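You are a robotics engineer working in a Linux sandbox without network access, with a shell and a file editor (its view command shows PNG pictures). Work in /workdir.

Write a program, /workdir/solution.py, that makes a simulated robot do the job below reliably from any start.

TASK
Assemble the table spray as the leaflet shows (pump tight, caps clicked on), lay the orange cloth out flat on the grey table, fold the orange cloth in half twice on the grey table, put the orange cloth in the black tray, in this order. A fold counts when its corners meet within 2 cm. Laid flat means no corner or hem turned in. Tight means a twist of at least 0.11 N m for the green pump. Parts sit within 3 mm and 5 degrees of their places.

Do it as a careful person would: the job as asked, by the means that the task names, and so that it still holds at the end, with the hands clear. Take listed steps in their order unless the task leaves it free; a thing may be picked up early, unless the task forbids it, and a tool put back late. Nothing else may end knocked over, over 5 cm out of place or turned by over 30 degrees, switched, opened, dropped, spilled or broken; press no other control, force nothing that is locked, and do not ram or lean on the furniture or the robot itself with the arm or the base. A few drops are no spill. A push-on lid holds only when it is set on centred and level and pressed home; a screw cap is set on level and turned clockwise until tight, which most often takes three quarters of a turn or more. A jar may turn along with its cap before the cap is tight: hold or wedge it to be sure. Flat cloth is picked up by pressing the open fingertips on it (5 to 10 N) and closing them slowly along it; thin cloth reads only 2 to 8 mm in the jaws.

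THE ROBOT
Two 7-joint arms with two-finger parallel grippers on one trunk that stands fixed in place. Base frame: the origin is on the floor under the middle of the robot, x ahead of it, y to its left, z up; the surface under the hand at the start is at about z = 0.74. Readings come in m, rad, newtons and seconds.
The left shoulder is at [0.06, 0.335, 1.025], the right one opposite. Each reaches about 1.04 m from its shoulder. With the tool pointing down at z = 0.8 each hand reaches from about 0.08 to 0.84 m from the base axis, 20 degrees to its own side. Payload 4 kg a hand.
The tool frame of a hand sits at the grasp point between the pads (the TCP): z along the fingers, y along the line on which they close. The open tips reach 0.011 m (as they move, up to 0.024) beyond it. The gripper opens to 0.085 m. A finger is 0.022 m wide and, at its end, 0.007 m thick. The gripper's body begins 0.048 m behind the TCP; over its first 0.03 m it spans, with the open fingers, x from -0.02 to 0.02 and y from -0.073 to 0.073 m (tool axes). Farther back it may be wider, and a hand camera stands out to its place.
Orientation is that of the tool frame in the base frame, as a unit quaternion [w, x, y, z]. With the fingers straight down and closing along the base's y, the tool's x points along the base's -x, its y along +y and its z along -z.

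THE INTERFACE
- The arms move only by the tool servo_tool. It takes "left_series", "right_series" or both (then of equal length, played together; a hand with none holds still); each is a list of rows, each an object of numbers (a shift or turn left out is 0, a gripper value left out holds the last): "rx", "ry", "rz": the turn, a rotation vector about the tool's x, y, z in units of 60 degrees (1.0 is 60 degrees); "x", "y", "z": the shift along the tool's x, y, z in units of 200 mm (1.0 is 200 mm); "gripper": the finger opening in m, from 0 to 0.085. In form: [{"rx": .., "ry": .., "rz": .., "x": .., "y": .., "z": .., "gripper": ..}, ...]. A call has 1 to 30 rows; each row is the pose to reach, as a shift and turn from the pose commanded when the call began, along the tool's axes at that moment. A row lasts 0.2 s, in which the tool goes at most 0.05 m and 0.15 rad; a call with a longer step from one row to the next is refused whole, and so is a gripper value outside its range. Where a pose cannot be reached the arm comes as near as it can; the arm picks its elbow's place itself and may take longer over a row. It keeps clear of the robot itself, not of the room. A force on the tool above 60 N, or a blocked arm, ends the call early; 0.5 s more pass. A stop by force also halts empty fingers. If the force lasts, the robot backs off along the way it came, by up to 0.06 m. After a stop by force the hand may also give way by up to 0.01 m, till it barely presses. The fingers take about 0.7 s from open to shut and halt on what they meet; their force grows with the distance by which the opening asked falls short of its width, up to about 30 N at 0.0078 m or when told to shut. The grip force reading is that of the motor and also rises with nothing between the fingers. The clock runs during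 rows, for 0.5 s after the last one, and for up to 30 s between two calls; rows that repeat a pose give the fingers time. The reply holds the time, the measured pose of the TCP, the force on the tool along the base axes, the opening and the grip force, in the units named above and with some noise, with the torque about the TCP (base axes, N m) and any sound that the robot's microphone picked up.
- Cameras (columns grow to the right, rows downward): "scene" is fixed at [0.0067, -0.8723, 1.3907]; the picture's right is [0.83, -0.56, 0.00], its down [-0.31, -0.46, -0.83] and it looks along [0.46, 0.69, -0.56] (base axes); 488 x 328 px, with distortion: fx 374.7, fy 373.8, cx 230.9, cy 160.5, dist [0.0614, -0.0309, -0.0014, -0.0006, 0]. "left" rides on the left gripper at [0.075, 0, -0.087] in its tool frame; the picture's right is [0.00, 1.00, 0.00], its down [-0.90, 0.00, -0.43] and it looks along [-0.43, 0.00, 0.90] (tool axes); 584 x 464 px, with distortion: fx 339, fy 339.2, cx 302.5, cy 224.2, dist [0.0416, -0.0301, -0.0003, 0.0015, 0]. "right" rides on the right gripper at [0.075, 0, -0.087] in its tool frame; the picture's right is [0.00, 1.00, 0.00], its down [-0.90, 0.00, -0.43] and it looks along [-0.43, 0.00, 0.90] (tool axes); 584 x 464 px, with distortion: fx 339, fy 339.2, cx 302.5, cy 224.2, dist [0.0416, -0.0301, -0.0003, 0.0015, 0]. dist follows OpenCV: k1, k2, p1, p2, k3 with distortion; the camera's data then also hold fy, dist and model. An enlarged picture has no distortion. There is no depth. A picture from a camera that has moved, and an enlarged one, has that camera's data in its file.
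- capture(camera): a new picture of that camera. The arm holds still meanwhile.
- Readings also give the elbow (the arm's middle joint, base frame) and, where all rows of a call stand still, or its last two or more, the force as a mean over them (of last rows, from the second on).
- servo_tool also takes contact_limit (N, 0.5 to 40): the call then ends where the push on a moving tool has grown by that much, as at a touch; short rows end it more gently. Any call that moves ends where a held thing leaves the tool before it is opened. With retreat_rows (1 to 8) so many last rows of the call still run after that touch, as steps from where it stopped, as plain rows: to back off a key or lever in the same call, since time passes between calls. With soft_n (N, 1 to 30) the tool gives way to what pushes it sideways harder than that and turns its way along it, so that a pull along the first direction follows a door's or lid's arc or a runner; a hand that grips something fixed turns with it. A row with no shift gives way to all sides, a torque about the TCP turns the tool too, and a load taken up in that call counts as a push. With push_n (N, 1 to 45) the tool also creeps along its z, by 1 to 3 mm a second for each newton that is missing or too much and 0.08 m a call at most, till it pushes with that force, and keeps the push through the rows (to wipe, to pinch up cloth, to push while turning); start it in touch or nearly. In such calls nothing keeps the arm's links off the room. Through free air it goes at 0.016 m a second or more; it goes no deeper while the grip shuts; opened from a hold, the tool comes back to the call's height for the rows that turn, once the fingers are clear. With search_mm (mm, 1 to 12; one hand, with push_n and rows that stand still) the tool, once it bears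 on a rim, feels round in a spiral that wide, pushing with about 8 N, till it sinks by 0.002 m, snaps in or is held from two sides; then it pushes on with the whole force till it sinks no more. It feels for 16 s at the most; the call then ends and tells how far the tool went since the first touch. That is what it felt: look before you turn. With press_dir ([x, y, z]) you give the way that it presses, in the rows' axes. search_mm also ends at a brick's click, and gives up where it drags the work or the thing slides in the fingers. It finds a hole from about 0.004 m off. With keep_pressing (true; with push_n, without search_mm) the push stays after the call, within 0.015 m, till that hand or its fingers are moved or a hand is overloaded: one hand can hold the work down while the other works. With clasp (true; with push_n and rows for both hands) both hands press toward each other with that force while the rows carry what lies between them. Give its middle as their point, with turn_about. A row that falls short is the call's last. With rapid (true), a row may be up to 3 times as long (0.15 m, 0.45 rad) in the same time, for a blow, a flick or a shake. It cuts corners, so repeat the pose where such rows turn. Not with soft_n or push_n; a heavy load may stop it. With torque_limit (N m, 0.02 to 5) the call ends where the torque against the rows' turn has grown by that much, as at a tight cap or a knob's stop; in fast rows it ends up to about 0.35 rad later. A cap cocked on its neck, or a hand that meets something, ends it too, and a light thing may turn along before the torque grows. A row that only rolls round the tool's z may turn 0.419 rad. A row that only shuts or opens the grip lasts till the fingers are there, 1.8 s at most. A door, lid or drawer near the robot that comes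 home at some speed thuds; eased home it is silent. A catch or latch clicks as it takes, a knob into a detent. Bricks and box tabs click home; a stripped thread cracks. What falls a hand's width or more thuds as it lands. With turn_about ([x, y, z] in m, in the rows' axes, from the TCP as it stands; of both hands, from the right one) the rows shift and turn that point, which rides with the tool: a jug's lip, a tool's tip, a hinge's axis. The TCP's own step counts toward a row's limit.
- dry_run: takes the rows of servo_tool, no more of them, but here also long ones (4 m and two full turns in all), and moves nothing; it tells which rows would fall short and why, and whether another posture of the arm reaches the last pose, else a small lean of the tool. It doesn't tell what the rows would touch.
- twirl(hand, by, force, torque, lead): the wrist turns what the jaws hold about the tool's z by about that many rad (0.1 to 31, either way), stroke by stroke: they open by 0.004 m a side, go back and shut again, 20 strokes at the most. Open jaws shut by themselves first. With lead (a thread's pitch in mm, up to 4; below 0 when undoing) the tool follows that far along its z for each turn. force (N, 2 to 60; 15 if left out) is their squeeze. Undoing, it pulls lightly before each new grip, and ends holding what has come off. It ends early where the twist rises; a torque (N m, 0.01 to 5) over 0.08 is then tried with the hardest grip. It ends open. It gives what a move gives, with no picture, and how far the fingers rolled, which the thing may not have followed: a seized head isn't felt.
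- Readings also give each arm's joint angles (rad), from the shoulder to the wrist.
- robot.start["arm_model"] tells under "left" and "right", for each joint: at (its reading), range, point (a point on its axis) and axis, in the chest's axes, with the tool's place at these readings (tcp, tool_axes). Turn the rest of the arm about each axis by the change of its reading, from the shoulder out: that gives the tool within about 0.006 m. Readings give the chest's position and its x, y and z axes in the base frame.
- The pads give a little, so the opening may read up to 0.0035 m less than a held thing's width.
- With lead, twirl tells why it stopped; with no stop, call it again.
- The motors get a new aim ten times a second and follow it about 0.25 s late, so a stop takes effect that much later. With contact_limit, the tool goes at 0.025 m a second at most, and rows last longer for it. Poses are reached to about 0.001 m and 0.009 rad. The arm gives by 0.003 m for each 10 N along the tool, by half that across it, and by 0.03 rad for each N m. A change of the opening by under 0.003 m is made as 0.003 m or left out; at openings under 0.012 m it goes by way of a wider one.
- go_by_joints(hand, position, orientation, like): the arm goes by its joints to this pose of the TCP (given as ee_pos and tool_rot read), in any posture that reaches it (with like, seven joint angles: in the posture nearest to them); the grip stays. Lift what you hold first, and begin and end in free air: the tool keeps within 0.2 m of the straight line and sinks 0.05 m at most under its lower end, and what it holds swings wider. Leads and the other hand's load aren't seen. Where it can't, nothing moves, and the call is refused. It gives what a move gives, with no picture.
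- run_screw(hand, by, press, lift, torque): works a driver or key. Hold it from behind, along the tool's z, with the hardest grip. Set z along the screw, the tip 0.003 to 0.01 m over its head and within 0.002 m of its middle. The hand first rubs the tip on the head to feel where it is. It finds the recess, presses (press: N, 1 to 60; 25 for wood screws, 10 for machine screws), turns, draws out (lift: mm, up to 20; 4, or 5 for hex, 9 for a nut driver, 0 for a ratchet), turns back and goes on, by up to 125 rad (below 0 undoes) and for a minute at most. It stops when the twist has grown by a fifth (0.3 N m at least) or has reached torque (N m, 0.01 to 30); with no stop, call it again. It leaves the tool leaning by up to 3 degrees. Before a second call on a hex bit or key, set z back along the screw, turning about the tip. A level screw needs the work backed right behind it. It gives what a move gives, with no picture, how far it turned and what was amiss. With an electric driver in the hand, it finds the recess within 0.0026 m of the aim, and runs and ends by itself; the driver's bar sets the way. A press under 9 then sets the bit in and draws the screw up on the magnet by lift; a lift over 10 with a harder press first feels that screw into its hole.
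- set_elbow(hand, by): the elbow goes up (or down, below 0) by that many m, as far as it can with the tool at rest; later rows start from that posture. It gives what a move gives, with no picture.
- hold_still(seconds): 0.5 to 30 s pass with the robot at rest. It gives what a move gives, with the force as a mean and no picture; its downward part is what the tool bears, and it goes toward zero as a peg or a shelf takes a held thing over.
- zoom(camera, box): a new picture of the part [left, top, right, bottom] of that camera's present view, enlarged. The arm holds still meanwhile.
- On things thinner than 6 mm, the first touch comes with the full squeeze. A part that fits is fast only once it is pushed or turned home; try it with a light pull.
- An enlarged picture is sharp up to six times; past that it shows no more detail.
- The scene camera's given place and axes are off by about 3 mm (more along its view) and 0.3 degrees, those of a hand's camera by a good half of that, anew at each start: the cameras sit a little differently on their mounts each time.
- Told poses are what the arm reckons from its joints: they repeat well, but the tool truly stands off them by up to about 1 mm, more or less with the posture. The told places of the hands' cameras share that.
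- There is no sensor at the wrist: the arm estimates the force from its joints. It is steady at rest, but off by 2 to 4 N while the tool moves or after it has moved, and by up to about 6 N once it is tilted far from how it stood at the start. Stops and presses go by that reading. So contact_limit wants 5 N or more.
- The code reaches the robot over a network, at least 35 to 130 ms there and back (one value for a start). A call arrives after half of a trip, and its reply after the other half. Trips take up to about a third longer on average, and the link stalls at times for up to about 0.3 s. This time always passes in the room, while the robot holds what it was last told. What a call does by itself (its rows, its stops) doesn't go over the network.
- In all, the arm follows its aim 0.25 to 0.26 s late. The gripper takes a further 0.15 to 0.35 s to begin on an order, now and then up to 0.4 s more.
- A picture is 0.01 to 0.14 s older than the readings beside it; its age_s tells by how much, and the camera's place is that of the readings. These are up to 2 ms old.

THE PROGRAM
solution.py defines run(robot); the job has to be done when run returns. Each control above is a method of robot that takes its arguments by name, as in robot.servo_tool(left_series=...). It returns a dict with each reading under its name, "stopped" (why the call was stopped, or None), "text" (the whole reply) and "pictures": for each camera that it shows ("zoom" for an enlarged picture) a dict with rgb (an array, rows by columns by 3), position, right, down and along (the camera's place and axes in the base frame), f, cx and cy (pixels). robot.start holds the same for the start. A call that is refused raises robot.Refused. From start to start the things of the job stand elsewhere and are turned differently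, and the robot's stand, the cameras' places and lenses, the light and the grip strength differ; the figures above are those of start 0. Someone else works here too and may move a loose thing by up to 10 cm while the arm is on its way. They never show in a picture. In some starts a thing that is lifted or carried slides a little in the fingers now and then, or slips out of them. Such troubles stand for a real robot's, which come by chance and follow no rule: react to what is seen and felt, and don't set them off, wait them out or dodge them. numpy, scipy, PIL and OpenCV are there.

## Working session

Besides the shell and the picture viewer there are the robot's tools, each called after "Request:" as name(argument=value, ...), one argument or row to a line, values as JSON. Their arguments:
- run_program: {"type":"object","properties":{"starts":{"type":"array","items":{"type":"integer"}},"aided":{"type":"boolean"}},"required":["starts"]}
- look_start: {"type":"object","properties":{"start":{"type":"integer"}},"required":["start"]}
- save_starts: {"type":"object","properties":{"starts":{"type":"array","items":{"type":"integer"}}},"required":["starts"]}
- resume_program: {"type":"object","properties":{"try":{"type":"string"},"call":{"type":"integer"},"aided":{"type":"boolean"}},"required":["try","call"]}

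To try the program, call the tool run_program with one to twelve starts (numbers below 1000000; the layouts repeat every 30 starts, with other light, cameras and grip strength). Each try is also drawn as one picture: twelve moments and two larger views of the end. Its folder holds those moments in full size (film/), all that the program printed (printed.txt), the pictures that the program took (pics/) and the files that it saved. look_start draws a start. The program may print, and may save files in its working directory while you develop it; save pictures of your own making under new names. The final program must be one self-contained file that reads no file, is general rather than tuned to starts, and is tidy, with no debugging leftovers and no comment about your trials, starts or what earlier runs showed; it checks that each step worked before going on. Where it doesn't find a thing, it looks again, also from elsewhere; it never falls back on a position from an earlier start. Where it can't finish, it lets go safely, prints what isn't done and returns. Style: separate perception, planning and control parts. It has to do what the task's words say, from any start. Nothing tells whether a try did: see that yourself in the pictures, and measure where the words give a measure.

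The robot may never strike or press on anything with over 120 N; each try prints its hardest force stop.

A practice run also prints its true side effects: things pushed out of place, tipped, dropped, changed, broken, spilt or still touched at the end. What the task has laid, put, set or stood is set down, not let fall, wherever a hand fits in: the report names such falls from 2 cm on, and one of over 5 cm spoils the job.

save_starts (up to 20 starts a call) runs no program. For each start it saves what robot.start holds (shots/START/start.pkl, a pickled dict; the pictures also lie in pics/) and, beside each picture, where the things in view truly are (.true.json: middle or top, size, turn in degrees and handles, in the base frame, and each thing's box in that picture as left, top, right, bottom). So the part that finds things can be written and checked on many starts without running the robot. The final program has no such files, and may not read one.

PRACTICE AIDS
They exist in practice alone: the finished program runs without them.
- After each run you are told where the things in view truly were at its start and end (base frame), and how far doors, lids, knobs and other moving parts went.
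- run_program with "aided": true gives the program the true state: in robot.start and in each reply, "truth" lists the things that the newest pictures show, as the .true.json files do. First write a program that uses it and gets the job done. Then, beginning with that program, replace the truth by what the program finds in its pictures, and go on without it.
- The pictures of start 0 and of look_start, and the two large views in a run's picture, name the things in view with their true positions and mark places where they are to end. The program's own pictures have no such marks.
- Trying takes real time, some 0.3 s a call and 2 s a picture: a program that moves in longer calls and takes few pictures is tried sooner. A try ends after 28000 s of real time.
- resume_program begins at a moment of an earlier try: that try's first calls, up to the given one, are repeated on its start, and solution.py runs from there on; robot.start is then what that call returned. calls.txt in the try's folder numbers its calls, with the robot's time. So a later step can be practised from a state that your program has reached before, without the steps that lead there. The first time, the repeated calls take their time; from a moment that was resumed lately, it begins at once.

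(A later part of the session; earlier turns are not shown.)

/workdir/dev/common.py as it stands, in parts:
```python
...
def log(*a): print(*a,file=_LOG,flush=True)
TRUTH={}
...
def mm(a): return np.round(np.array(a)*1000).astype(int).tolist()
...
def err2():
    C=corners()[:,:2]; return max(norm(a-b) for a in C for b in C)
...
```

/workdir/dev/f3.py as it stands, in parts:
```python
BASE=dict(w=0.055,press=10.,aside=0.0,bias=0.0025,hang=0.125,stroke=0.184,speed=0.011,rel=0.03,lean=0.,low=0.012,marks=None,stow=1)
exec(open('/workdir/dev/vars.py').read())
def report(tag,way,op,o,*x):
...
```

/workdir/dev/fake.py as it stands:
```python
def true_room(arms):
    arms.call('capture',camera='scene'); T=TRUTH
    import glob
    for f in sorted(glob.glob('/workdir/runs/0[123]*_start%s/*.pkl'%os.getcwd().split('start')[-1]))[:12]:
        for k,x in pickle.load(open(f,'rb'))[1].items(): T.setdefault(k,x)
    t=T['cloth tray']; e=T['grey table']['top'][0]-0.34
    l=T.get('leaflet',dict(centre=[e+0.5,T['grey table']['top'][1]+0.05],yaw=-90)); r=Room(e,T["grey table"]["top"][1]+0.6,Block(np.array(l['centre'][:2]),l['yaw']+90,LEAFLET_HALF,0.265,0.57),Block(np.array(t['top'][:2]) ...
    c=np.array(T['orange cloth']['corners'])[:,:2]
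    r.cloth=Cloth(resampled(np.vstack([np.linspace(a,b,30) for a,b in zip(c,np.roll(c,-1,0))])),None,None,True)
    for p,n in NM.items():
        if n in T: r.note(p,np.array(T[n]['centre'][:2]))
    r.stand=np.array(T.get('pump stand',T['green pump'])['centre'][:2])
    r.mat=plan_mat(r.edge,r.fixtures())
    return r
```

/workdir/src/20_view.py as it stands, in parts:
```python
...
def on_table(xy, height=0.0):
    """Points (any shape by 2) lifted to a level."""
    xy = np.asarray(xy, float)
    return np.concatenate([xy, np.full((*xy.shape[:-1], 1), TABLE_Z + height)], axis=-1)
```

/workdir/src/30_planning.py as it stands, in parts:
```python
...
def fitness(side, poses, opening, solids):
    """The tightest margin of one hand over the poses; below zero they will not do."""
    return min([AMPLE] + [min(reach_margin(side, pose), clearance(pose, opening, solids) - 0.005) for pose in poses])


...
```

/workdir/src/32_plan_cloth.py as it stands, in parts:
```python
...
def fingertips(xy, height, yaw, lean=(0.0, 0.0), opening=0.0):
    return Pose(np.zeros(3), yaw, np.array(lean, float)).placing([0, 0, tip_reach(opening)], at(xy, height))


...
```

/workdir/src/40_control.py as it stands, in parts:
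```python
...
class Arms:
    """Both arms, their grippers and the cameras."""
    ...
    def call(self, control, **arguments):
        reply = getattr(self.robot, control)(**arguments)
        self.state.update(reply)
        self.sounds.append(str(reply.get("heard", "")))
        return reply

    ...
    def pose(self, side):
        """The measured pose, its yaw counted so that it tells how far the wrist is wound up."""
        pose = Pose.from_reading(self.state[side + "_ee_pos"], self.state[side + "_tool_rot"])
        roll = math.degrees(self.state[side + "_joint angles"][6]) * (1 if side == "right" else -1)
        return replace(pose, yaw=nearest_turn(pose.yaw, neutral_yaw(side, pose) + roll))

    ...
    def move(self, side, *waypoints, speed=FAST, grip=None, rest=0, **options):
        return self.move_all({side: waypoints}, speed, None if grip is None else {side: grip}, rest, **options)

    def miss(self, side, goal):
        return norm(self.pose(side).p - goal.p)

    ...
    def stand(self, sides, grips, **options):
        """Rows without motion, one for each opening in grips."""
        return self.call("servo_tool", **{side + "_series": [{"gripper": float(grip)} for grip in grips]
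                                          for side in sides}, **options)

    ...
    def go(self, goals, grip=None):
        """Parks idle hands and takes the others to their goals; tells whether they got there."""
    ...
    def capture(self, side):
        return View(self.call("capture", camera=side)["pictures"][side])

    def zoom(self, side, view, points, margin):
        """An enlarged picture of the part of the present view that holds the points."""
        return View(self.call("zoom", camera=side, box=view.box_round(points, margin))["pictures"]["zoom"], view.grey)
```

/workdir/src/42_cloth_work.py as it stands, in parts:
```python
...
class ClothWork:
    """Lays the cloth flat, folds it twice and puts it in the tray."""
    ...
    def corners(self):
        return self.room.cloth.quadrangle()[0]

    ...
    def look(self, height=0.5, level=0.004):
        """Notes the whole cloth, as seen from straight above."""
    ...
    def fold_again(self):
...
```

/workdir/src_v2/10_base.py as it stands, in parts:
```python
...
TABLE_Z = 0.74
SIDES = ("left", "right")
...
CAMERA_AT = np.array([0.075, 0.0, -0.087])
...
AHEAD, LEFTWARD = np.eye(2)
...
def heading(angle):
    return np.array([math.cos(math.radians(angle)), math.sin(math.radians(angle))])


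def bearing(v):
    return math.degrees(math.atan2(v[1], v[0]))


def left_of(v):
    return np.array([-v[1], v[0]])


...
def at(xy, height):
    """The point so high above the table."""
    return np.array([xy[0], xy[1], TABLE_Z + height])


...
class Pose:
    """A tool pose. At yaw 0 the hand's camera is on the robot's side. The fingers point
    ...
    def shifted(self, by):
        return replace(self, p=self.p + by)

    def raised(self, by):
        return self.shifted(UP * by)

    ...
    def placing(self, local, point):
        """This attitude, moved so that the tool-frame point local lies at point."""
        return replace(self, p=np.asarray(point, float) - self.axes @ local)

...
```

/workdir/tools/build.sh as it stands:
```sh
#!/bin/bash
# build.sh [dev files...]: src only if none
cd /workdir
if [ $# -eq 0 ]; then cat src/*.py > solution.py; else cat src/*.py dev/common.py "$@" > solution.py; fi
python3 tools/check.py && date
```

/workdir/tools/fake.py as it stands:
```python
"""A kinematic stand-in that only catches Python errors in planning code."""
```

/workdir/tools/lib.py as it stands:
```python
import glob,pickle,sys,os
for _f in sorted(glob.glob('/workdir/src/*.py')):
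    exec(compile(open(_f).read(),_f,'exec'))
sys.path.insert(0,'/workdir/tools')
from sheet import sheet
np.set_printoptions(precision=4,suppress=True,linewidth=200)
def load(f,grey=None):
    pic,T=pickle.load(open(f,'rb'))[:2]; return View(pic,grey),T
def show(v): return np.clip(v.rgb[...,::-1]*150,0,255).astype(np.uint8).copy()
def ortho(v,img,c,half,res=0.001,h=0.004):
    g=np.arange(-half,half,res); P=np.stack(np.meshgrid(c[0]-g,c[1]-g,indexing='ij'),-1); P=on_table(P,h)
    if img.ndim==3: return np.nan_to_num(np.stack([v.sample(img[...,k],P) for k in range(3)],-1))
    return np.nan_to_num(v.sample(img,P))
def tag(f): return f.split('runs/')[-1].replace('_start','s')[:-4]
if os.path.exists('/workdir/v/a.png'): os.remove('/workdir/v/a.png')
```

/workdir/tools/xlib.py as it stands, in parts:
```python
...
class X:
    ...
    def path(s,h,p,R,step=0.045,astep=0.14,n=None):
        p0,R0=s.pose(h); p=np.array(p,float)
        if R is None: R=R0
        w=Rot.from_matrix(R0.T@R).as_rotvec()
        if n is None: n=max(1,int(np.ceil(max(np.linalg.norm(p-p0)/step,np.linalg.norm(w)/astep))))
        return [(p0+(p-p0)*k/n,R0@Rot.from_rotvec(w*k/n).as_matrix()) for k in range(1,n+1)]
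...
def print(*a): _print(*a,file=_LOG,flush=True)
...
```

```bash
cd /workdir && cat src/26_parts* src/28_survey* && python3 tools/t43.py 2>&1 | tail -50
```

```text
# ======================================================================================
# Perception: the parts of the spray
# ======================================================================================


@dataclass(frozen=True)
class Part:
    """A round part. From above it shows a disc, its mark; the other heights are counted from its own underside."""
    name: str
    colour: str
    radius: float
    height: float
    mark_radius: float
    mark_height: float
    grip: float                                   # of the TCP that takes it
    seat: float = 0.0                             # its underside over the table, once it is fitted
    stands: float = 0.0                           # and before that
    rim: float = 0.0                              # where its coloured side begins


BOTTLE = Part("bottle", "hole", 0.021, 0.127, 0.008, 0.127, grip=0.1)
RING = Part("yellow ring", "yellow", 0.016, 0.009, 0.016, 0.009, grip=0.0255, seat=0.103)
PUMP = Part("green pump", "green", 0.0145, 0.118, 0.0145, 0.098, grip=0.1085, seat=0.03, stands=0.01, rim=0.082)
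BUTTON = Part("spray button", "white", 0.008, 0.017, 0.008, 0.017, grip=0.029, seat=0.141)
COVER = Part("blue cover", "blue", 0.0145, 0.033, 0.0145, 0.033, grip=0.033, seat=0.132)
PARTS = (BOTTLE, RING, PUMP, BUTTON, COVER)
CLEAR_MARK, FAINT_MARK = 0.13, 0.08               # the least scores that show a part: anywhere, and where it is expected


def likeness(view, colour, most=0.5):
    """An image that is high where the picture has that colour."""
    red, green, blue = np.moveaxis(cv2.GaussianBlur(view.rgb, (0, 0), 0.7), 2, 0) + 0.06
    if colour == "white":
        return np.log(np.minimum(np.minimum(red, green), blue))
    if colour == "hole":
        return -np.log(np.minimum(red, green))
    lead = {"yellow": np.minimum(np.log(green / blue), 2 * np.log(1.45 * green / red)),
            "green": np.log(green / np.maximum(red, blue)) * 1.5,
            "blue": np.log(blue / np.maximum(red, green)) * 1.5}[colour]
    return np.clip(lead, 0.0, most)


def hidden_by(solid, view, places, height):
    """Whether the solid stands between the camera and the places at that height."""
    points = on_table(places.reshape(-1, 2), height)
    shares = (np.linspace(height, max(solid.height, height), 7) - height) / (view.origin[2] - TABLE_Z - height)
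    gaps = [solid.distance(points + (view.origin - points) * share) for share in shares]
    return (np.min(gaps, axis=0) < 0.004).reshape(places.shape[:-1])


def mark_scores(view, part, places, step, height):
    """For each place of a grid: how far the part's mark there would stand out on its three weakest sides."""
    image = view.sample(likeness(view, part.colour), on_table(places, height))
    unseen, image = np.isnan(image), np.nan_to_num(image)
    size = round(0.026 / step)
    x, y = np.mgrid[-size:size + 1, -size:size + 1] * step
    out, octant = np.hypot(x, y) - part.mark_radius, (np.degrees(np.arctan2(y, x)) + 22.5) % 360 // 45

    def mean_over(cells):
        return cv2.filter2D(image, -1, cells / cells.sum())

    body = (out < -0.0007) & (out > (-0.0045 if part is RING else -0.008))
    around = (out > 0.0012) & (out < (0.009 if part is BOTTLE else 0.006))
    inside = mean_over(body)
    sides = np.sort([inside - mean_over(around & (octant == k)) for k in range(8)], axis=0)
    scores = np.minimum(sides[2:5].mean(axis=0), 0.6)
    if part is BOTTLE:
        scores = np.minimum(scores, 0.35 - mean_over(around))
    if part is BUTTON:
        scores = np.minimum(scores, inside + 0.25)
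    return np.where(ndimage.maximum_filter(unseen, round(2 * part.mark_radius / step) + 3), np.nan, scores)


def find_part(views, part, low, high, solids=(), height=None, step=0.0015):
    """(how clearly it shows, its place): the best place within a box, as all the views that see it judge it."""
    height = part.stands + part.mark_height if height is None else height
    places, scores = grid(np.array(low) - 0.03, np.array(high) + 0.03, step), []
    for view in views:
        score = ndimage.maximum_filter(np.nan_to_num(mark_scores(view, part, places, step, height), nan=-9.0), 3)
        for solid in solids:
            coarse = hidden_by(solid, view, places[::4, ::4], height)
            score[np.kron(coarse, np.ones((4, 4), bool))[:score.shape[0], :score.shape[1]]] = -9.0
        scores.append(np.where(score > -9.0, score, np.nan))
    total = np.nansum(scores, axis=0) / (np.isfinite(scores).sum(axis=0) + 0.7)
    for solid in solids:
        total[solid.distance(on_table(places.reshape(-1, 2), -0.02)).reshape(total.shape) < 0.0] = 0.0
    within = ((places >= low) & (places <= high)).all(axis=2)
    index = np.unravel_index(np.argmax(np.where(within, ndimage.gaussian_filter(total, 0.8), -9.0)), total.shape)
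    return float(total[index]), places[index]


def centre_mark(view, part, xy, height):
    """The middle of the part's mark near xy, from a circle of its size fitted to its edge; None if there is none."""
    pixel = (view.origin[2] - TABLE_Z - height) / view.matrix[0, 0]
    image = likeness(view, part.colour, most=1.0)
    image = cv2.GaussianBlur(-np.exp(-image) if part is BOTTLE else image, (0, 0), 0.0003 / pixel)
    spokes = np.array([heading(angle) for angle in range(0, 360, 5)])
    for span in (0.003, 0.0015, 0.0012):
        radii = part.mark_radius + np.arange(-span, span, 0.0001)
        values = view.sample(image, on_table(xy + spokes[:, None] * radii[:, None], height))
        falls = np.nan_to_num(values[:, :-4] - values[:, 4:])
        edge = xy + spokes * radii[np.argmax(falls, axis=1) + 2, None]
        clear = falls.max(axis=1) > max(0.015, 0.2 * np.percentile(falls.max(axis=1), 75))
        if clear.mean() < 0.6:
            return None
        fit = least_squares(lambda circle: np.linalg.norm(edge[clear] - circle[:2], axis=1) - circle[2],
                            [*xy, part.mark_radius], loss="cauchy", f_scale=0.0002, x_scale=0.001)
        xy = fit.x[:2]
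    round_share = np.count_nonzero(np.abs(fit.fun) < 0.0004) / len(spokes)
    return xy if round_share > 0.78 and abs(fit.x[2] - part.mark_radius) < 0.0009 else None


def gap_below(view, part, xy):
    """How far the part stands above its seat on the bottle at xy, seen from the side; None if it is not there."""
    gaps = np.arange(-0.008, 0.03, 0.0002)
    front = [xy + heading(bearing(view.origin[:2] - xy) + angle) * part.radius for angle in range(-30, 31, 10)]
    points = on_table(front, part.seat + part.rim)[:, None] + gaps[:, None] * UP
    coloured = mean_seen(view.sample(likeness(view, part.colour), points)) > 0.2
    band = np.flatnonzero(ndimage.binary_opening(coloured, np.ones(8)))
    return float(gaps[band[0]]) if len(band) else None

@dataclass(frozen=True)
class Mat:
    """The free patch of table where the cloth is worked; a stroke that lays it out ends at x = end."""
    end: float
    y: float

    @property
    def centre(self):
        return np.array([self.end + 0.037 - CLOTH_SIDE / 2, self.y])


@dataclass
class Room:
    """Where things were last seen."""
    edge: float                                   # x of the table's near edge
    left_end: float                               # y up to which the table is seen to go
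    leaflet: Block
    tray: Block = None
    cloth: Cloth = None
    stand: np.ndarray = None
    mat: Mat = None
    places: dict = field(default_factory=dict)    # of the bottle and of the parts that are still loose
    bottle_height: float = BOTTLE.height

    def fixtures(self):
        return [self.leaflet, self.tray, Post(self.stand, 0.041, 0.092)]

    def solids(self, without=()):
        """What the hands have to keep off."""
        heights = {part: part.stands + part.height for part in PARTS} | {BOTTLE: self.bottle_height}
        posts = [Post(xy, part.radius, heights[part]) for part, xy in self.places.items() if part not in without]
        return self.fixtures()[:2 if PUMP in without else 3] + posts

    def obstacles(self, without=()):
        return self.solids(without) + [self.cloth.as_heap()]

    def loose(self):
        return [xy for part, xy in self.places.items() if part is not BOTTLE]

    def note(self, part, xy):
        self.places[part] = xy
        if part is PUMP and norm(xy - (xy if self.stand is None else self.stand)) < 0.12:
            self.stand = xy
```

```bash
cd /workdir && python3 tools/t43.py runs/054* 2>&1 | tail -50; grep -h RESULT runs/0[45]*/log.txt | cut -c1-260 | tail -30
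```

```text
054 134/516 w0.044 j7>5 pre 0 pinch [5,5,0,0] z[1,1] | held [2,7,56,68] z[21,10] | end [1,0,-19,-14] d 5 side [-1,7,6,5]
054 121/361 w0.044 j5>5 pre -3 pinch [0,1,0,-7] z[5,4] | held [0,0,62,61] z[37,27] | end [-5,-4,-12,-4] d 9 side [-4,1,4,-9]
054 130/364 w0.044 j6>6 pre -2 pinch [3,2,0,0] z[6,1] | held [0,1,57,60] z[29,17] | end [0,1,-7,2] d 9 side [-1,1,-4,-5]
054 130/203 w0.044 j6>5 pre -2 pinch [0,0,-2,-4] z[5,1] | held [-3,-4,52,59] z[38,25] | end [-5,-6,-11,3] d 14 side [-5,1,2,-8]
054 127/216 w0.044 j8>5 pre 3 pinch [0,0,-6,-3] z[2,1] | held [-3,3,57,52] z[23,22] | end [-3,0,-16,2] d 19 side [6,-4,-1,10]
054 120/485 w0.052 j6>6 pre 2 pinch [0,0,-12,-15] z[8,1] | held [-2,2,73,71] z[27,19] | end [-2,2,-13,-5] d 8 side [-2,3,-4,-8]
054 133/236 w0.052 j6>6 pre -4 pinch [1,1,-3,-5] z[1,1] | held [0,1,80,84] z[12,10] | end [0,1,-7,4] d 11 side [-4,5,8,1]
054 133/483 w0.052 j7>7 pre -1 pinch [0,0,-4,-6] z[1,1] | held [0,-2,66,64] z[11,13] | end [-1,-3,-5,10] d 16 side [-4,3,4,-7]
054 134/412 w0.052 j6>5 pre -4 pinch [0,1,-1,-5] z[8,1] | held [-2,-2,74,71] z[25,14] | end [-2,-2,-5,12] d 17 side [-3,4,0,-10]
054 121/192 w0.052 j6>5 pre 1 pinch [1,1,-7,-7] z[9,1] | held [-1,3,69,72] z[28,15] | end [-3,1,-2,17] d 19 side [-3,4,5,1]
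054 135/281 w0.052 j6>4 pre 6 pinch [0,0,-10,-7] z[2,2] | held [-3,1,55,60] z[32,34] | end [-4,0,-2,18] d 21 side [-1,3,-4,4]
054 128/479 w0.052 j6>5 pre 5 pinch [0,0,-8,-3] z[11,1] | held [-6,4,62,60] z[22,22] | end [-6,4,-13,10] d 22 side [-1,4,-4,9]
054 128/319 w0.056 j8>5 pre -6 pinch [5,4,-3,-7] z[11,2] | held [6,2,74,85] z[19,10] | end [6,1,-8,-4] d 4 side [2,0,-4,-3]
054 120/292 w0.056 j6>6 pre -2 pinch [2,2,-6,-14] z[6,1] | held [2,1,79,77] z[20,11] | end [2,1,-13,-8] d 5 side [-1,3,0,-4]
054 122/496 w0.056 j6>6 pre -6 pinch [2,2,-12,-25] z[20,17] | held [5,-2,81,76] z[22,22] | end [5,-2,52,63] d 10 side [0,0,6,1]
054 136/375 w0.056 j5>6 pre 2 pinch [3,3,-22,-18] z[22,9] | held [-3,8,61,62] z[33,20] | end [-3,-1,-18,-8] d 11 side [4,5,-2,2]
054 135/387 w0.056 j6>5 pre -2 pinch [4,4,-4,-8] z[7,3] | held [3,4,82,82] z[22,14] | end [3,4,-5,6] d 11 side [0,1,-1,-11]
054 122/426 w0.056 j6>6 pre -4 pinch [3,3,-1,-5] z[1,1] | held [3,2,81,85] z[17,11] | end [-1,-1,60,73] d 12 side [0,-5,2,0]
054 133/360 w0.056 j7>7 pre -4 pinch [2,3,-4,-6] z[1,2] | held [4,1,80,86] z[11,11] | end [4,1,57,71] d 13 side [-3,4,3,-7]
054 121/468 w0.056 j5>5 pre 1 pinch [5,4,-3,-11] z[1,1] | held [4,3,86,80] z[11,10] | end [4,3,-8,6] d 14 side [-3,4,6,-2]
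054 134/240 w0.056 j6>6 pre -2 pinch [5,5,-2,-3] z[1,1] | held [5,2,84,86] z[16,10] | end [5,2,58,76] d 17 side [0,1,2,-4]
054 127/551 w0.056 j6>5 pre -1 pinch [0,0,-10,-9] z[4,1] | held [-2,0,77,87] z[18,11] | end [-2,0,-15,3] d 17 side [-1,1,-10,3]
054 122/303 w0.056 j5>5 pre 3 pinch [4,4,-12,-10] z[5,4] | held [1,5,78,72] z[17,19] | end [1,5,-14,4] d 18 side [-1,2,-8,-8]
054 135/596 w0.056 j7>7 pre -5 pinch [2,3,-6,-12] z[17,4] | held [5,0,66,87] z[17,14] | end [5,0,61,84] d 24 side [1,1,8,-12]
RESULT {'iron': [0.0, 0.04, -0.04, 0.08]} jaws 6 max 8 lag [0, 0, -6, 0] side [-3, 3, 3, -3] z [1, 3, 12, 14] top 28 base 1
RESULT {'aside': -0.02} jaws 4 max 22 lag [0, 0, -10, 1] side [-3, 3, -2, -19] z [1, 3, 13, 16] top 45 base 3
RESULT {'lean': -25.0} jaws 4 max 17 lag [0, 0, -6, 9] side [-4, 4, 1, -6] z [1, 3, 13, 17] top 40 base -15
RESULT {'relpress': 4.0, 'rel': 0.044} jaws 4 max 18 lag [0, 0, -9, 8] side [-3, 3, 2, -5] z [1, 3, 14, 14] top 46 base 1
RESULT {'w': 0.056, 'flap': 0.049} jaws 5 max 10 lag [0, 0, -8, 0] side [-4, 4, 2, -3] z [1, 3, 13, 16] top 29 base 1
RESULT {'w': 0.066, 'flap': 0.059, 'rel': 0.085} jaws 5 max 84 lag [0, 0, -14, 66] side [-3, 3, 7, -21] z [1, 4, 9, 42] top 42 base 4
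RESULT {'w': 0.05, 'out': -0.008, 'tin': 0.0, 'flap': 0.048, 'press': 10.0} jaws 5 max 16 lag [0, 0, -10, 6] side [-4, 4, 2, 0] z [1, 4, 12, 16] top 30 base 0
RESULT {'tin': 9.0} jaws 7 max 16 lag [0, 0, 7, 14] side [-4, 4, 0, -2] z [1, 3, 15, 17] top 27 base 0
RESULT {'tin': 0.0} jaws 4 max 21 lag [0, 0, -12, 7] side [-4, 4, 0, -10] z [1, 3, 13, 15] top 50 base 2
RESULT {'press': 14.0} jaws 4 max 14 lag [0, 0, -9, 3] side [-4, 4, 2, -5] z [1, 3, 13, 15] top 43 base 3
RESULT {'rise': 0.003} jaws 4 max 16 lag [0, 0, -14, 1] side [-3, 3, 1, -5] z [1, 3, 13, 14] top 47 base 4
RESULT {'rise': 0.0042, 'most': 18.0} jaws 4 max 28 lag [0, 0, 10, 28] side [-3, 3, 0, 2] z [1, 3, 15, 19] top 36 base -1
RESULT {'rise': 0.0035, 'w': 0.052, 'flap': 0.045} jaws 7 max 16 lag [0, 0, -15, -10] side [-3, 3, 0, -6] z [1, 3, 12, 13] top 31 base 5
RESULT {'tin': 6.5} jaws 7 max 11 lag [0, 0, 0, 8] side [-3, 3, 0, -3] z [1, 3, 13, 17] top 35 base 0
RESULT {} jaws 6 max 22 est 16 order [0 1 2 3] lag [0, -12, -18, -20] side [0, -9, -12, -8] z [4, 5, 6, 9] top 26
RESULT {'lean': 45.0, 'bias': 0.004}
RESULT f2 jaws 7 est 19 max 21 lag [0, -12, -16, -14] side [0, -12, -14, -6] z [6, 5, 6, 8] top 32
RESULT st jaws 6 est 29 0 max 17 lag [0, -6, -7, -3] side [0, -13, -16, -12] z [11, 11, 12, 14] top 42
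RESULT {'bias': 0.008, 'marks': ((0.2, 0.16), (0.15, 0.135), (0.08, 0.085), (0.025, 0.028), (0.0, 0.012))}
RESULT f2 jaws 5 est 38 max 60 lag [0, -42, -47, -39] side [0, -21, -36, -38] z [7, 7, 3, 6] top 32
RESULT st jaws 5 est 43 -2 max 42 lag [0, -26, -30, -21] side [0, -17, -29, -34] z [10, 11, 9, 12] top 37
RESULT {'lean': 30.0, 'bias': 0.006, 'stroke': 0.23, 'marks': ((0.14, 0.165), (0.14, 0.14), (0.1, 0.105), (0.025, 0.028), (0.0, 0.012))}
RESULT f2 jaws 7 est 26 max 19 lag [0, -8, -13, -13] side [0, -11, -14, -8] z [7, 5, 6, 9] top 31
RESULT st jaws 6 est 48 0 max 38 lag [0, -16, -19, -21] side [0, -18, -23, -31] z [11, 10, 10, 13] top 40
```

```bash
cd /workdir && ls dev tools && ls runs | tail -80 | tr '\n' ' ' && grep -H RESULT runs/0[23]*/log.txt | cut -c6-250 | tail -40
```

```text
dev:
asm1.py
b1.py
cloth1.py
cloth2.py
cloth3.py
cloth4.py
cloth5.py
clothlib.py
clothrec.py
common.py
cyc1.py
cyc2.py
f2.py
f3.py
fake.py
fold1.py
pinch1.py
rec.py
st1.py
st2.py
starts.py
surv1.py
tq.py
tray1.py
turn1.py
turn2.py
vars.py

tools:
build.sh
c0.py
c1.py
c2.py
check.py
e1.py
ed.py
fake.py
layouts.py
lib.py
pk.py
res.sh
s1.py
sheet.py
t1.py
t10.py
t11.py
t12.py
t13.py
t14.py
t15.py
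t16.py
t17.py
t18.py
t19.py
t2.py
t20.py
t21.py
t22.py
t23.py
t24.py
t25.py
t26.py
t27.py
t28.py
t29.py
t3.py
t30.py
t31.py
t32.py
t33.py
t34.py
t35.py
t36.py
t37.py
t38.py
t39.py
t4.py
t40.py
t41.py
t42.py
t43.py
t5.py
t6.py
t7.py
t8.py
t9.py
xlib.py
016_start37 016_start38 016_start39 016_start40 016_start41 017_start38 018_start38 019_start37 020_start37 021_start37 022_start37 023_start60 024_start61 024_start62 024_start63 024_start64 024_start65 024_start66 024_start67 024_start68 024_start69 024_start70 024_start71 024_start72 025_start60 026_start5 027_start60 028_start60 029_start60 030_start60 031_start60 032_start60 033_start60 034_start101 034_start102 034_start107 034_start110 034_start113 034_start115 034_start118 034_start93 034_start94 034_start95 034_start96 034_start99 035_start60 036_start60 037_start60 038_start60 039_start60 040_start60 041_start60 042_start60 043_start60 044_start60 045_start60 046_start60 047_start60 048_start60 049_start60 050_start60 051_start60 052_start60 053_start60 054_start120 054_start121 054_start122 054_start127 054_start128 054_start130 054_start133 054_start134 054_start135 054_start136 054_start138 054_start141 055_start60 056_start60 057_start60 058_start60 026_start5/log.txt:RESULT {'aside': 0.074} max 292 lag [0, 0, 217, -4] side [-146, 146, -30, 144] z [1, 6, 1, 15] | before [0, 292] [4, 295] base moved [0, 0]
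027_start60/log.txt:RESULT {} max 12 lag [0, 0, -2, 9] side [-3, 3, 2, -4] z [1, 3, 11, 17] | before [-1, 7] [1, -5] base moved [-1, 0]
028_start60/log.txt:RESULT {'hands': 2, 'aside': 0.016} max 14 lag [0, 0, 0, 12] side [-4, 4, 9, 1] z [1, 3, 15, 21] | before [-1, 7] [1, -5] base moved [1, -4]
029_start60/log.txt:RESULT {'aside': 0.074, 'flap': 0.029} max 9 lag [0, 0, -5, 2] side [-3, 3, -1, -6] z [1, 3, 13, 16] | before [-1, 7] [1, -5] base moved [0, 0]
029_start60/log.txt:RESULT f2 max 9 3d 16 lag [1, 0, -4, 3] side [1, -5, -1, 4] z [1, 3, 13, 16] top 0.77
029_start60/log.txt:RESULT st max 13 3d 20 lag [-5, -2, -1, 8] side [1, -5, -1, 4] z [5, 8, 17, 20] top 0.771
029_start60/log.txt:RESULT in tray [[-72, 82], [-79, -70], [71, -73], [75, 73]]
031_start60/log.txt:RESULT {'w': 0.032, 'flap': 0.021} max 24 lag [0, 0, -10, 13] side [-4, 4, -2, -11] z [1, 4, 9, 18] | before [-1, 7] [1, -5] base moved [1, 0]
031_start60/log.txt:RESULT f2 max 24 3d 26 lag [-1, -1, -10, 12] side [0, -7, -1, 7] z [1, 4, 9, 18] top 0.776
031_start60/log.txt:RESULT st max 25 3d 27 lag [-4, -2, -9, 15] side [1, -7, -1, 6] z [5, 7, 13, 22] top 0.784
031_start60/log.txt:RESULT in tray [[-70, 77], [-76, -72], [84, -74], [76, 76]]
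032_start60/log.txt:RESULT {'flap': 0.029, 'rel': 0.02, 'low': 0.02} max 14 lag [0, 0, -13, 0] side [-3, 3, 2, -2] z [1, 4, 8, 17] | before [-1, 7] [1, -5] base moved [3, 1]
032_start60/log.txt:RESULT f2 max 14 3d 16 lag [3, 3, -10, 3] side [3, -4, -2, 2] z [1, 4, 8, 17] top 0.775
032_start60/log.txt:RESULT st max 14 3d 20 lag [-5, 2, -5, 8] side [4, -3, -2, 1] z [5, 7, 14, 20] top 0.777
032_start60/log.txt:RESULT in tray [[-73, 79], [-76, -70], [77, -67], [76, 77]]
033_start60/log.txt:RESULT {'aside': 0.074, 'flap': 0.039, 'w': 0.05} max 20 lag [0, 0, -11, 5] side [-4, 4, 1, -10] z [1, 3, 13, 15] | before [-1, 7] [1, -5] base moved [2, 0]
033_start60/log.txt:RESULT f2 max 20 3d 20 lag [2, 1, -10, 7] side [1, -6, -3, 7] z [1, 3, 13, 15] top 0.787
033_start60/log.txt:RESULT corner max 20 3d 20 lag [2, 1, -10, 7] side [1, -6, -3, 7] z [1, 3, 13, 14] top 0.787
033_start60/log.txt:RESULT mid max 20 3d 20 lag [2, 1, -10, 7] side [1, -6, -3, 7] z [1, 3, 13, 14] top 0.787
033_start60/log.txt:RESULT far max 20 3d 20 lag [1, 2, -10, 7] side [1, -6, -2, 7] z [1, 3, 13, 14] top 0.775
033_start60/log.txt:RESULT spine max 20 3d 20 lag [1, 2, -10, 7] side [1, -6, -2, 7] z [1, 3, 13, 14] top 0.775
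033_start60/log.txt:RESULT spinefar max 20 3d 20 lag [1, 2, -10, 7] side [1, -6, -2, 7] z [1, 3, 13, 14] top 0.775
038_start60/log.txt:RESULT {'arc': 0.5} jaws 4 max 28 lag [0, 0, -26, -11] side [-3, 3, -6, -9] z [1, 3, 7, 17] top 44 base 2
039_start60/log.txt:RESULT {'arc': 0.22} jaws 4 max 21 lag [0, 0, -2, 10] side [-3, 3, 1, -16] z [1, 3, 14, 14] top 41 base -2
```

```bash
cd /workdir && grep -n "spinefar" -B8 -A14 dev/turn2.py | cut -c1-260 | head -50; cat tools/check.py tools/ed.py; sed -n 1,12p runs/054_start120/printed.txt; python3 - <<'E'
import pickle,glob
f=sorted(glob.glob('/workdir/runs/054_start120/*zoom.pkl'))[-1]
print(pickle.load(open(f,'rb'))[1]['orange cloth'])
E
```

```text
13-    if way is None: return
14-    e=np.argsort(C0[:,:2]@way); ORD=sorted(e[:2],key=lambda i:C0[i,2])+sorted(e[2:],key=lambda i:-C0[i,2])
15-    cloth=W.look(0.32,0.01); SEEN('f2',cloth); report(VARS[k],C0,way,open_); after('f2',way)
16-    def side(name):
17-        c=cloth.centre; p=Pose(np.zeros(3),180.,AHEAD*0+np.array([0,55.])).placing(CAMERA_AT,at(c-LEFTWARD*0.25,0.12))
18-        snap(arms,'scene',name,View(arms.call('capture',camera='scene')['pictures']['scene']).box_round(on_table(cloth.outline),12))
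19-    arms.go({'right':parked('right')}); side('top')
20-    c=cloth.quadrangle()[0].mean(0)
21:    for nm,a,b in (('corner',-0.05,0.05),('mid',0,0),('far',-0.04,-0.05),('spine',0.055,0.05),('spinefar',0.055,-0.05)):
22-        p=fingertips(c+way*a+open_*b,0.0,180.,opening=0.03)
23-        arms.go_alone('right',p.raised(0.05),0.03) if nm=='corner' else arms.move('right',p.raised(0.05))
24-        arms.move('right',p.raised(0.015),speed=0.012); arms.stand(['right'],[0.03]*5,push_n=6); arms.move('right',p.raised(0.05),speed=0.012); after(nm,way)
25-    arms.go({'right':parked('right')}); side('down')
26-    cloth=W.look(0.32,0.01)
import dis,builtins,os,sys,tempfile,types
src=open('/workdir/solution.py').read(); os.chdir(tempfile.mkdtemp())
code=compile(src,'solution.py','exec'); m=types.ModuleType('sol'); sys.modules['sol']=m; G=m.__dict__; exec(code,G)
attrs=set(); used=set()
def walk(c):
    for i in dis.get_instructions(c):
        if i.opname=='LOAD_GLOBAL' and i.argval not in G and not hasattr(builtins,i.argval): print('UNDEFINED',i.argval,'in',c.co_name)
    for k in c.co_consts:
        if hasattr(k,'co_code'): walk(k)
walk(code); assert 'run' in G
def sub(f,a,b,n=1):
    f='/workdir/'+f; s=open(f).read(); assert a in s,(f,a); open(f,'w').write(s.replace(a,b,n))
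def cut(f,a,b,new):
    f='/workdir/'+f; s=open(f).read(); i=s.index(a); j=s.index(b,i+1) if b else len(s); open(f,'w').write(s[:i]+new+s[j:])
The spray is assembled, and the cloth lies in the tray, folded twice.
{'name': 'orange cloth', 'centre': [0.365, -0.448, 0.751], 'corners': [[0.286, -0.51, 0.753], [0.419, -0.531, 0.745], [0.449, -0.39, 0.755], [0.303, -0.367, 0.746]], 'top_z': 0.773, 'own_corners': [[0.308, -0.365, 0.746], [0.303, -0.367, 0.746], [0.312, -0.363, 0.756], [0.314, -0.373, 0.758]], 'lies_open': 0.26}
```

```bash
cd /workdir && cat > dev/f4.py <<'E'
exec(open('/workdir/dev/vars.py').read())
def run(robot):
    global END_SCOOP
    arms=Arms(robot); room=true_room(arms); W=ClothWork(arms,room)
    k=(int(os.path.basename(os.getcwd())[:3])-K0)%len(VARS); v=VARS[k]
    END_SCOOP=replace(END_SCOOP,**v.get('scoop',{}))
    try:
        CTX.update(stage='f1'); W.look(0.44,0.005); Q=W.corners; C0=corners(); CTX.update(stage='f2')
        W.fold_again(); out=W.spine
        op=left_of(out)*np.sign(left_of(out)@(C0[:,:2].mean(0)-Q.mean(0)))
        def rep(tag):
            arms.call('capture',camera='scene') if False else None
            C=corners(); d=C[ORD,:2]-C[ORD[:2],:2].mean(0)
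            log('RESULT',tag,'max',mm(err2()),'lag',mm(d@out),'side',mm(d@op),'z',mm(C[ORD,2]-TABLE_Z),'top',mm(TRUTH['orange cloth']['top_z']-TABLE_Z),'base',mm((C[ORD[:2],:2]-C0[ORD[:2],:2]).mean(0)@np.c_[out,op]))
        rep(str(v)); log('DIRS',out,op)
        c=W.corners.mean(0); free=c-out*0.074+op*0.074
        def oblique(way,side):
            yaw=bearing(way)+180.
            p=Pose(np.zeros(3),yaw,way*88.).placing(CAMERA_AT,at(c-way*0.30,0.135))
            log('OBL',mm(fitness(side,[p],0.085,W.solids)))
            if fitness(side,[p],0.085,W.solids)>-0.002:
                arms.go({side:p},0.085); vw=arms.capture(side); arms.zoom(side,vw,on_table(W.room.cloth.outline),30)
        exec(v.get('do',''),dict(globals(),**locals()))
    except Exception: log('FAILED',traceback.format_exc())
E
cat > dev/vars.py <<'E'
K0=59; ORD=[0,1,2,3]
SL='''
def slide(tag,xy,by,f=3.0,op_=0.0):
    p=fingertips(xy,0.0,180.,opening=op_)
    arms.go({'right':p.raised(0.04)},op_) if arms.miss('right',p)>0.15 else arms.move('right',p.raised(0.04),grip=op_)
    arms.move('right',p.raised(0.016),speed=0.012); arms.stand(['right'],[op_]*8,push_n=f); rep(tag+' pressed')
    q=arms.pose('right'); arms.move('right',q.shifted(np.r_[by,0]),speed=0.002,rest=1,push_n=f); rep(tag+' slid')
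    arms.move('right',arms.pose('right').raised(0.035),speed=0.008); rep(tag+' left')
slide('fwd',free+out*0.035-op*0.06,-out*0.01)
slide('side',free+out*0.03-op*0.03,op*0.008)
slide('back',free+out*0.035-op*0.06,out*0.01)
'''
VARS=[dict(scoop=dict(lean=6.5,flap=0.033),do='''
for way in (AHEAD,heading(-45),heading(45),heading(-90),heading(90)):
    for side in SIDES[::-1]:
        p=Pose(np.zeros(3),bearing(way)+180.,way*80.).placing(CAMERA_AT,at(c-way*0.27,0.15))
        if fitness(side,[p],0.085,W.solids)>0.0:
            arms.go({side:p},0.085); vw=arms.capture(side); arms.zoom(side,vw,on_table(W.room.cloth.outline),30); log('OBL',way,side); break
'''+SL)]
E
tools/build.sh dev/fake.py dev/f4.py
```

```text
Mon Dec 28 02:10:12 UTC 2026
```

Request:
resume_program(
  try="023_start60",
  call=75,
  aided=true,
)

```text
start 60: the program ran to its end; ended at 275 s after 38 calls; force stops 0; side effects: none; picture: runs/059_start60/film.png
truly, at the start (base frame, m): white mister bottle middle [0.606, 0.162, 0.803], turned 129.0 degrees; yellow neck ring middle [0.31, 0.251, 0.744], turned -175.0 degrees; green pump middle [0.382, 0.122, 0.809], turned -86.0 degrees; spray button middle [0.574, 0.002, 0.748], turned -99.0 degrees; blue cover middle [0.37, 0.218, 0.756], turned -163.0 degrees; orange cloth middle [0.363, -0.079, 0.756], its own corners [[0.446, -0.025, 0.745], [0.416, -0.119, 0.743], [0.431, -0.186, 0.744], [0.214, -0.052, 0.76]], 33% lying open; grey table top [0.53, -0.11, 0.74], turned -90.0 degrees; cloth tray top [0.375, -0.45, 0.744], turned -102.0 degrees; pump stand middle [0.382, 0.122, 0.786], turned -86.0 degrees; black tray middle [0.375, -0.45, 0.755], turned -102.0 degrees; leaflet middle [0.764, -0.021, 0.873],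 turned -92.0 degrees
truly, at the end (base frame, m): white mister bottle middle [0.606, 0.162, 0.803], turned 129.0 degrees; yellow neck ring middle [0.31, 0.251, 0.744], turned -175.0 degrees; green pump middle [0.382, 0.122, 0.809], turned -86.0 degrees; spray button middle [0.578, 0.01, 0.748], turned -117.0 degrees; blue cover middle [0.37, 0.218, 0.756], turned -163.0 degrees; orange cloth middle [0.394, -0.039, 0.746], its own corners [[0.321, 0.031, 0.753], [0.326, 0.023, 0.756], [0.329, 0.032, 0.741], [0.322, 0.033, 0.743]], 27% lying open; grey table top [0.53, -0.11, 0.74], turned -90.0 degrees; cloth tray top [0.375, -0.45, 0.744], turned -102.0 degrees; pump stand middle [0.382, 0.122, 0.786], turned -86.0 degrees; leaflet middle [0.764, -0.021, 0.873], turned -92.0 degrees; black tray middle [0.375, -0.45, 0.755], turned -102.0 degrees
```

```bash
cd /workdir && grep -E "RESULT|OBL|FAIL|DIRS|PINCH" runs/059*/log.txt | cut -c1-200; ls runs/059*/ | tr '\n' ' '; tail -22 runs/059*/log.txt | cut -c1-220; cat tools/sheet.py
```

```text
PINCH True [6]
RESULT {'scoop': {'lean': 6.5, 'flap': 0.033}, 'do': "\nfor way in (AHEAD,heading(-45),heading(45),heading(-90),heading(90)):\n    for side in SIDES[::-1]:\n        p=Pose(np.zeros(3),bearing(way)+180
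DIRS [-0.0169 -0.9999] [-0.9999  0.0169]
OBL [1. 0.] right
RESULT fwd pressed max 10 lag [-3, 3, -5, -5] side [3, -3, -5, 2] z [13, 16, 1, 3] top 29 base [-296, 1]
RESULT fwd slid max 10 lag [-3, 3, -5, -5] side [3, -3, -4, 2] z [13, 16, 1, 3] top 28 base [-304, 1]
RESULT fwd left max 10 lag [-3, 3, -5, -5] side [3, -3, -4, 3] z [13, 15, 1, 3] top 29 base [-304, 1]
RESULT side pressed max 12 lag [-4, 4, -6, -6] side [3, -3, -4, 3] z [13, 16, 1, 4] top 29 base [-303, 1]
RESULT side slid max 11 lag [-4, 4, -5, -6] side [3, -3, -5, 2] z [13, 16, 1, 4] top 28 base [-303, 8]
RESULT side left max 11 lag [-4, 4, -5, -6] side [3, -3, -4, 2] z [13, 16, 1, 3] top 28 base [-303, 10]
RESULT back pressed max 11 lag [-4, 4, -5, -6] side [3, -3, -4, 2] z [13, 16, 1, 3] top 28 base [-303, 10]
RESULT back slid max 10 lag [-3, 3, -6, -5] side [3, -3, -4, 3] z [13, 16, 1, 3] top 28 base [-294, 10]
RESULT back left max 11 lag [-4, 4, -5, -6] side [3, -3, -5, 2] z [13, 16, 1, 3] top 28 base [-293, 11]
005_cap.pkl 006_zoom.pkl 016_cap.pkl 017_zoom.pkl 022_cap.pkl 023_zoom.pkl calls.txt data.jsonl film film.png log.txt pics printed.txt solution.py   [26] 257.7 servo {'push_n': 3.0} R [0.3883, -0.0028, 0.771] y180 l[0. 0.] J[-1.7, -1.1, -2.0, 1.8, -1.1, 1.1, 0.2] F[-0.1, 0.1, 1.0] o0.0 g35  
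RESULT fwd pressed max 10 lag [-3, 3, -5, -5] side [3, -3, -5, 2] z [13, 16, 1, 3] top 29 base [-296, 1]
  [27] 259.4 servo {'push_n': 3.0} R [0.3892, 0.0054, 0.7703] y180 l[ 0. -0.] J[-1.7, -1.1, -2.0, 1.7, -1.1, 1.1, 0.1] F[-0.5, -0.5, 4.6] o0.0 g34  
RESULT fwd slid max 10 lag [-3, 3, -5, -5] side [3, -3, -4, 2] z [13, 16, 1, 3] top 28 base [-304, 1]
  [28] 261.0 servo  R [0.3879, 0.007, 0.8038] y180 l[0. 0.] J[-1.7, -1.0, -1.9, 1.7, -1.0, 1.2, 0.1] F[0.9, -0.3, -2.3] o0.0 g34  
RESULT fwd left max 10 lag [-3, 3, -5, -5] side [3, -3, -4, 3] z [13, 15, 1, 3] top 29 base [-304, 1]
  [29] 261.7 servo  R [0.3585, 0.002, 0.8047] y180 l[0. 0.] J[-1.7, -1.0, -1.9, 1.8, -1.0, 1.1, 0.1] F[0.7, 0.6, 0.3] o0.0 g35  
  [30] 262.6 servo  R [0.3585, 0.0021, 0.7805] y180 l[-0. -0.] J[-1.7, -1.0, -2.0, 1.8, -1.1, 1.1, 0.1] F[0.5, 0.2, -1.0] o0.0 g35  
  [31] 264.8 servo {'push_n': 3.0} R [0.3586, 0.0019, 0.7707] y180 l[ 0. -0.] J[-1.7, -1.1, -2.0, 1.8, -1.1, 1.1, 0.1] F[-1.3, 0.7, 2.6] o0.0 g34  
RESULT side pressed max 12 lag [-4, 4, -6, -6] side [3, -3, -4, 3] z [13, 16, 1, 4] top 29 base [-303, 1]
  [32] 266.3 servo {'push_n': 3.0} R [0.3517, 0.002, 0.7705] y180 l[ 0. -0.] J[-1.7, -1.0, -2.0, 1.8, -1.1, 1.1, 0.1] F[0.7, 0.8, 3.0] o0.0 g35  
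RESULT side slid max 11 lag [-4, 4, -5, -6] side [3, -3, -5, 2] z [13, 16, 1, 4] top 28 base [-303, 8]
  [33] 267.9 servo  R [0.3502, 0.0017, 0.8036] y180 l[ 0. -0.] J[-1.6, -1.0, -1.9, 1.8, -1.0, 1.1, 0.1] F[-0.7, 0.7, 0.0] o0.0 g35  
RESULT side left max 11 lag [-4, 4, -5, -6] side [3, -3, -4, 2] z [13, 16, 1, 3] top 28 base [-303, 10]
  [34] 268.6 servo  R [0.3882, -0.0026, 0.8045] y180 l[-0. -0.] J[-1.7, -1.0, -1.9, 1.7, -1.0, 1.2, 0.1] F[0.9, 1.3, 0.3] o0.0 g34  
  [35] 269.6 servo  R [0.388, -0.0035, 0.7812] y180 l[ 0. -0.] J[-1.7, -1.1, -2.0, 1.8, -1.1, 1.1, 0.2] F[0.1, 1.6, -1.0] o0.0 g34  
  [36] 271.7 servo {'push_n': 3.0} R [0.3883, -0.0034, 0.7708] y180 l[ 0. -0.] J[-1.7, -1.1, -2.0, 1.8, -1.1, 1.1, 0.2] F[-0.6, 1.2, 3.1] o0.0 g35  
RESULT back pressed max 11 lag [-4, 4, -5, -6] side [3, -3, -4, 2] z [13, 16, 1, 3] top 28 base [-303, 10]
  [37] 273.4 servo {'push_n': 3.0} R [0.388, -0.0127, 0.7708] y180 l[0. 0.] J[-1.8, -1.1, -2.0, 1.8, -1.1, 1.1, 0.2] F[0.4, 4.0, 2.1] o0.0 g35  
RESULT back slid max 10 lag [-3, 3, -6, -5] side [3, -3, -4, 3] z [13, 16, 1, 3] top 28 base [-294, 10]
  [38] 275.0 servo  R [0.3875, -0.0135, 0.8046] y180 l[0. 0.] J[-1.7, -1.0, -1.9, 1.8, -1.0, 1.2, 0.2] F[-0.2, 1.1, -0.4] o0.0 g35  
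RESULT back left max 11 lag [-4, 4, -5, -6] side [3, -3, -5, 2] z [13, 16, 1, 3] top 28 base [-293, 11]
import sys, numpy as np, cv2
def sheet(files, out, cols=3, scale=1.0, labels=None):
    ims=[cv2.imread(f) if isinstance(f,str) else f for f in files]
    ims=[cv2.resize(i,None,fx=scale,fy=scale,interpolation=cv2.INTER_AREA if scale<1 else cv2.INTER_CUBIC) for i in ims]
    h=max(i.shape[0] for i in ims); w=max(i.shape[1] for i in ims)
    rows=(len(ims)+cols-1)//cols
    S=np.zeros((rows*h,cols*w,3),np.uint8)
    for k,i in enumerate(ims):
        r,c=divmod(k,cols); S[r*h:r*h+i.shape[0],c*w:c*w+i.shape[1]]=i
        lab=labels[k] if labels else (files[k].replace('/pics','')[-28:] if isinstance(files[k],str) else str(k))
        cv2.putText(S,lab,(c*w+3,r*h+14),0,0.45,(0,255,255),1)
    cv2.imwrite(out,S)
if __name__=='__main__':
    sheet(sys.argv[4:],sys.argv[1],int(sys.argv[2]),float(sys.argv[3]))
```

```bash
cd /workdir && ls runs/059*/pics; python3 tools/sheet.py v/a.png 2 1.3 runs/059*/pics/*zoom*.png
```

```text
098_scene.json
098_scene.png
103_right.json
103_right.png
104_zoom.json
104_zoom.png
115_right.json
115_right.png
116_zoom.json
116_zoom.png
122_right.json
122_right.png
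123_zoom.json
123_zoom.png
```

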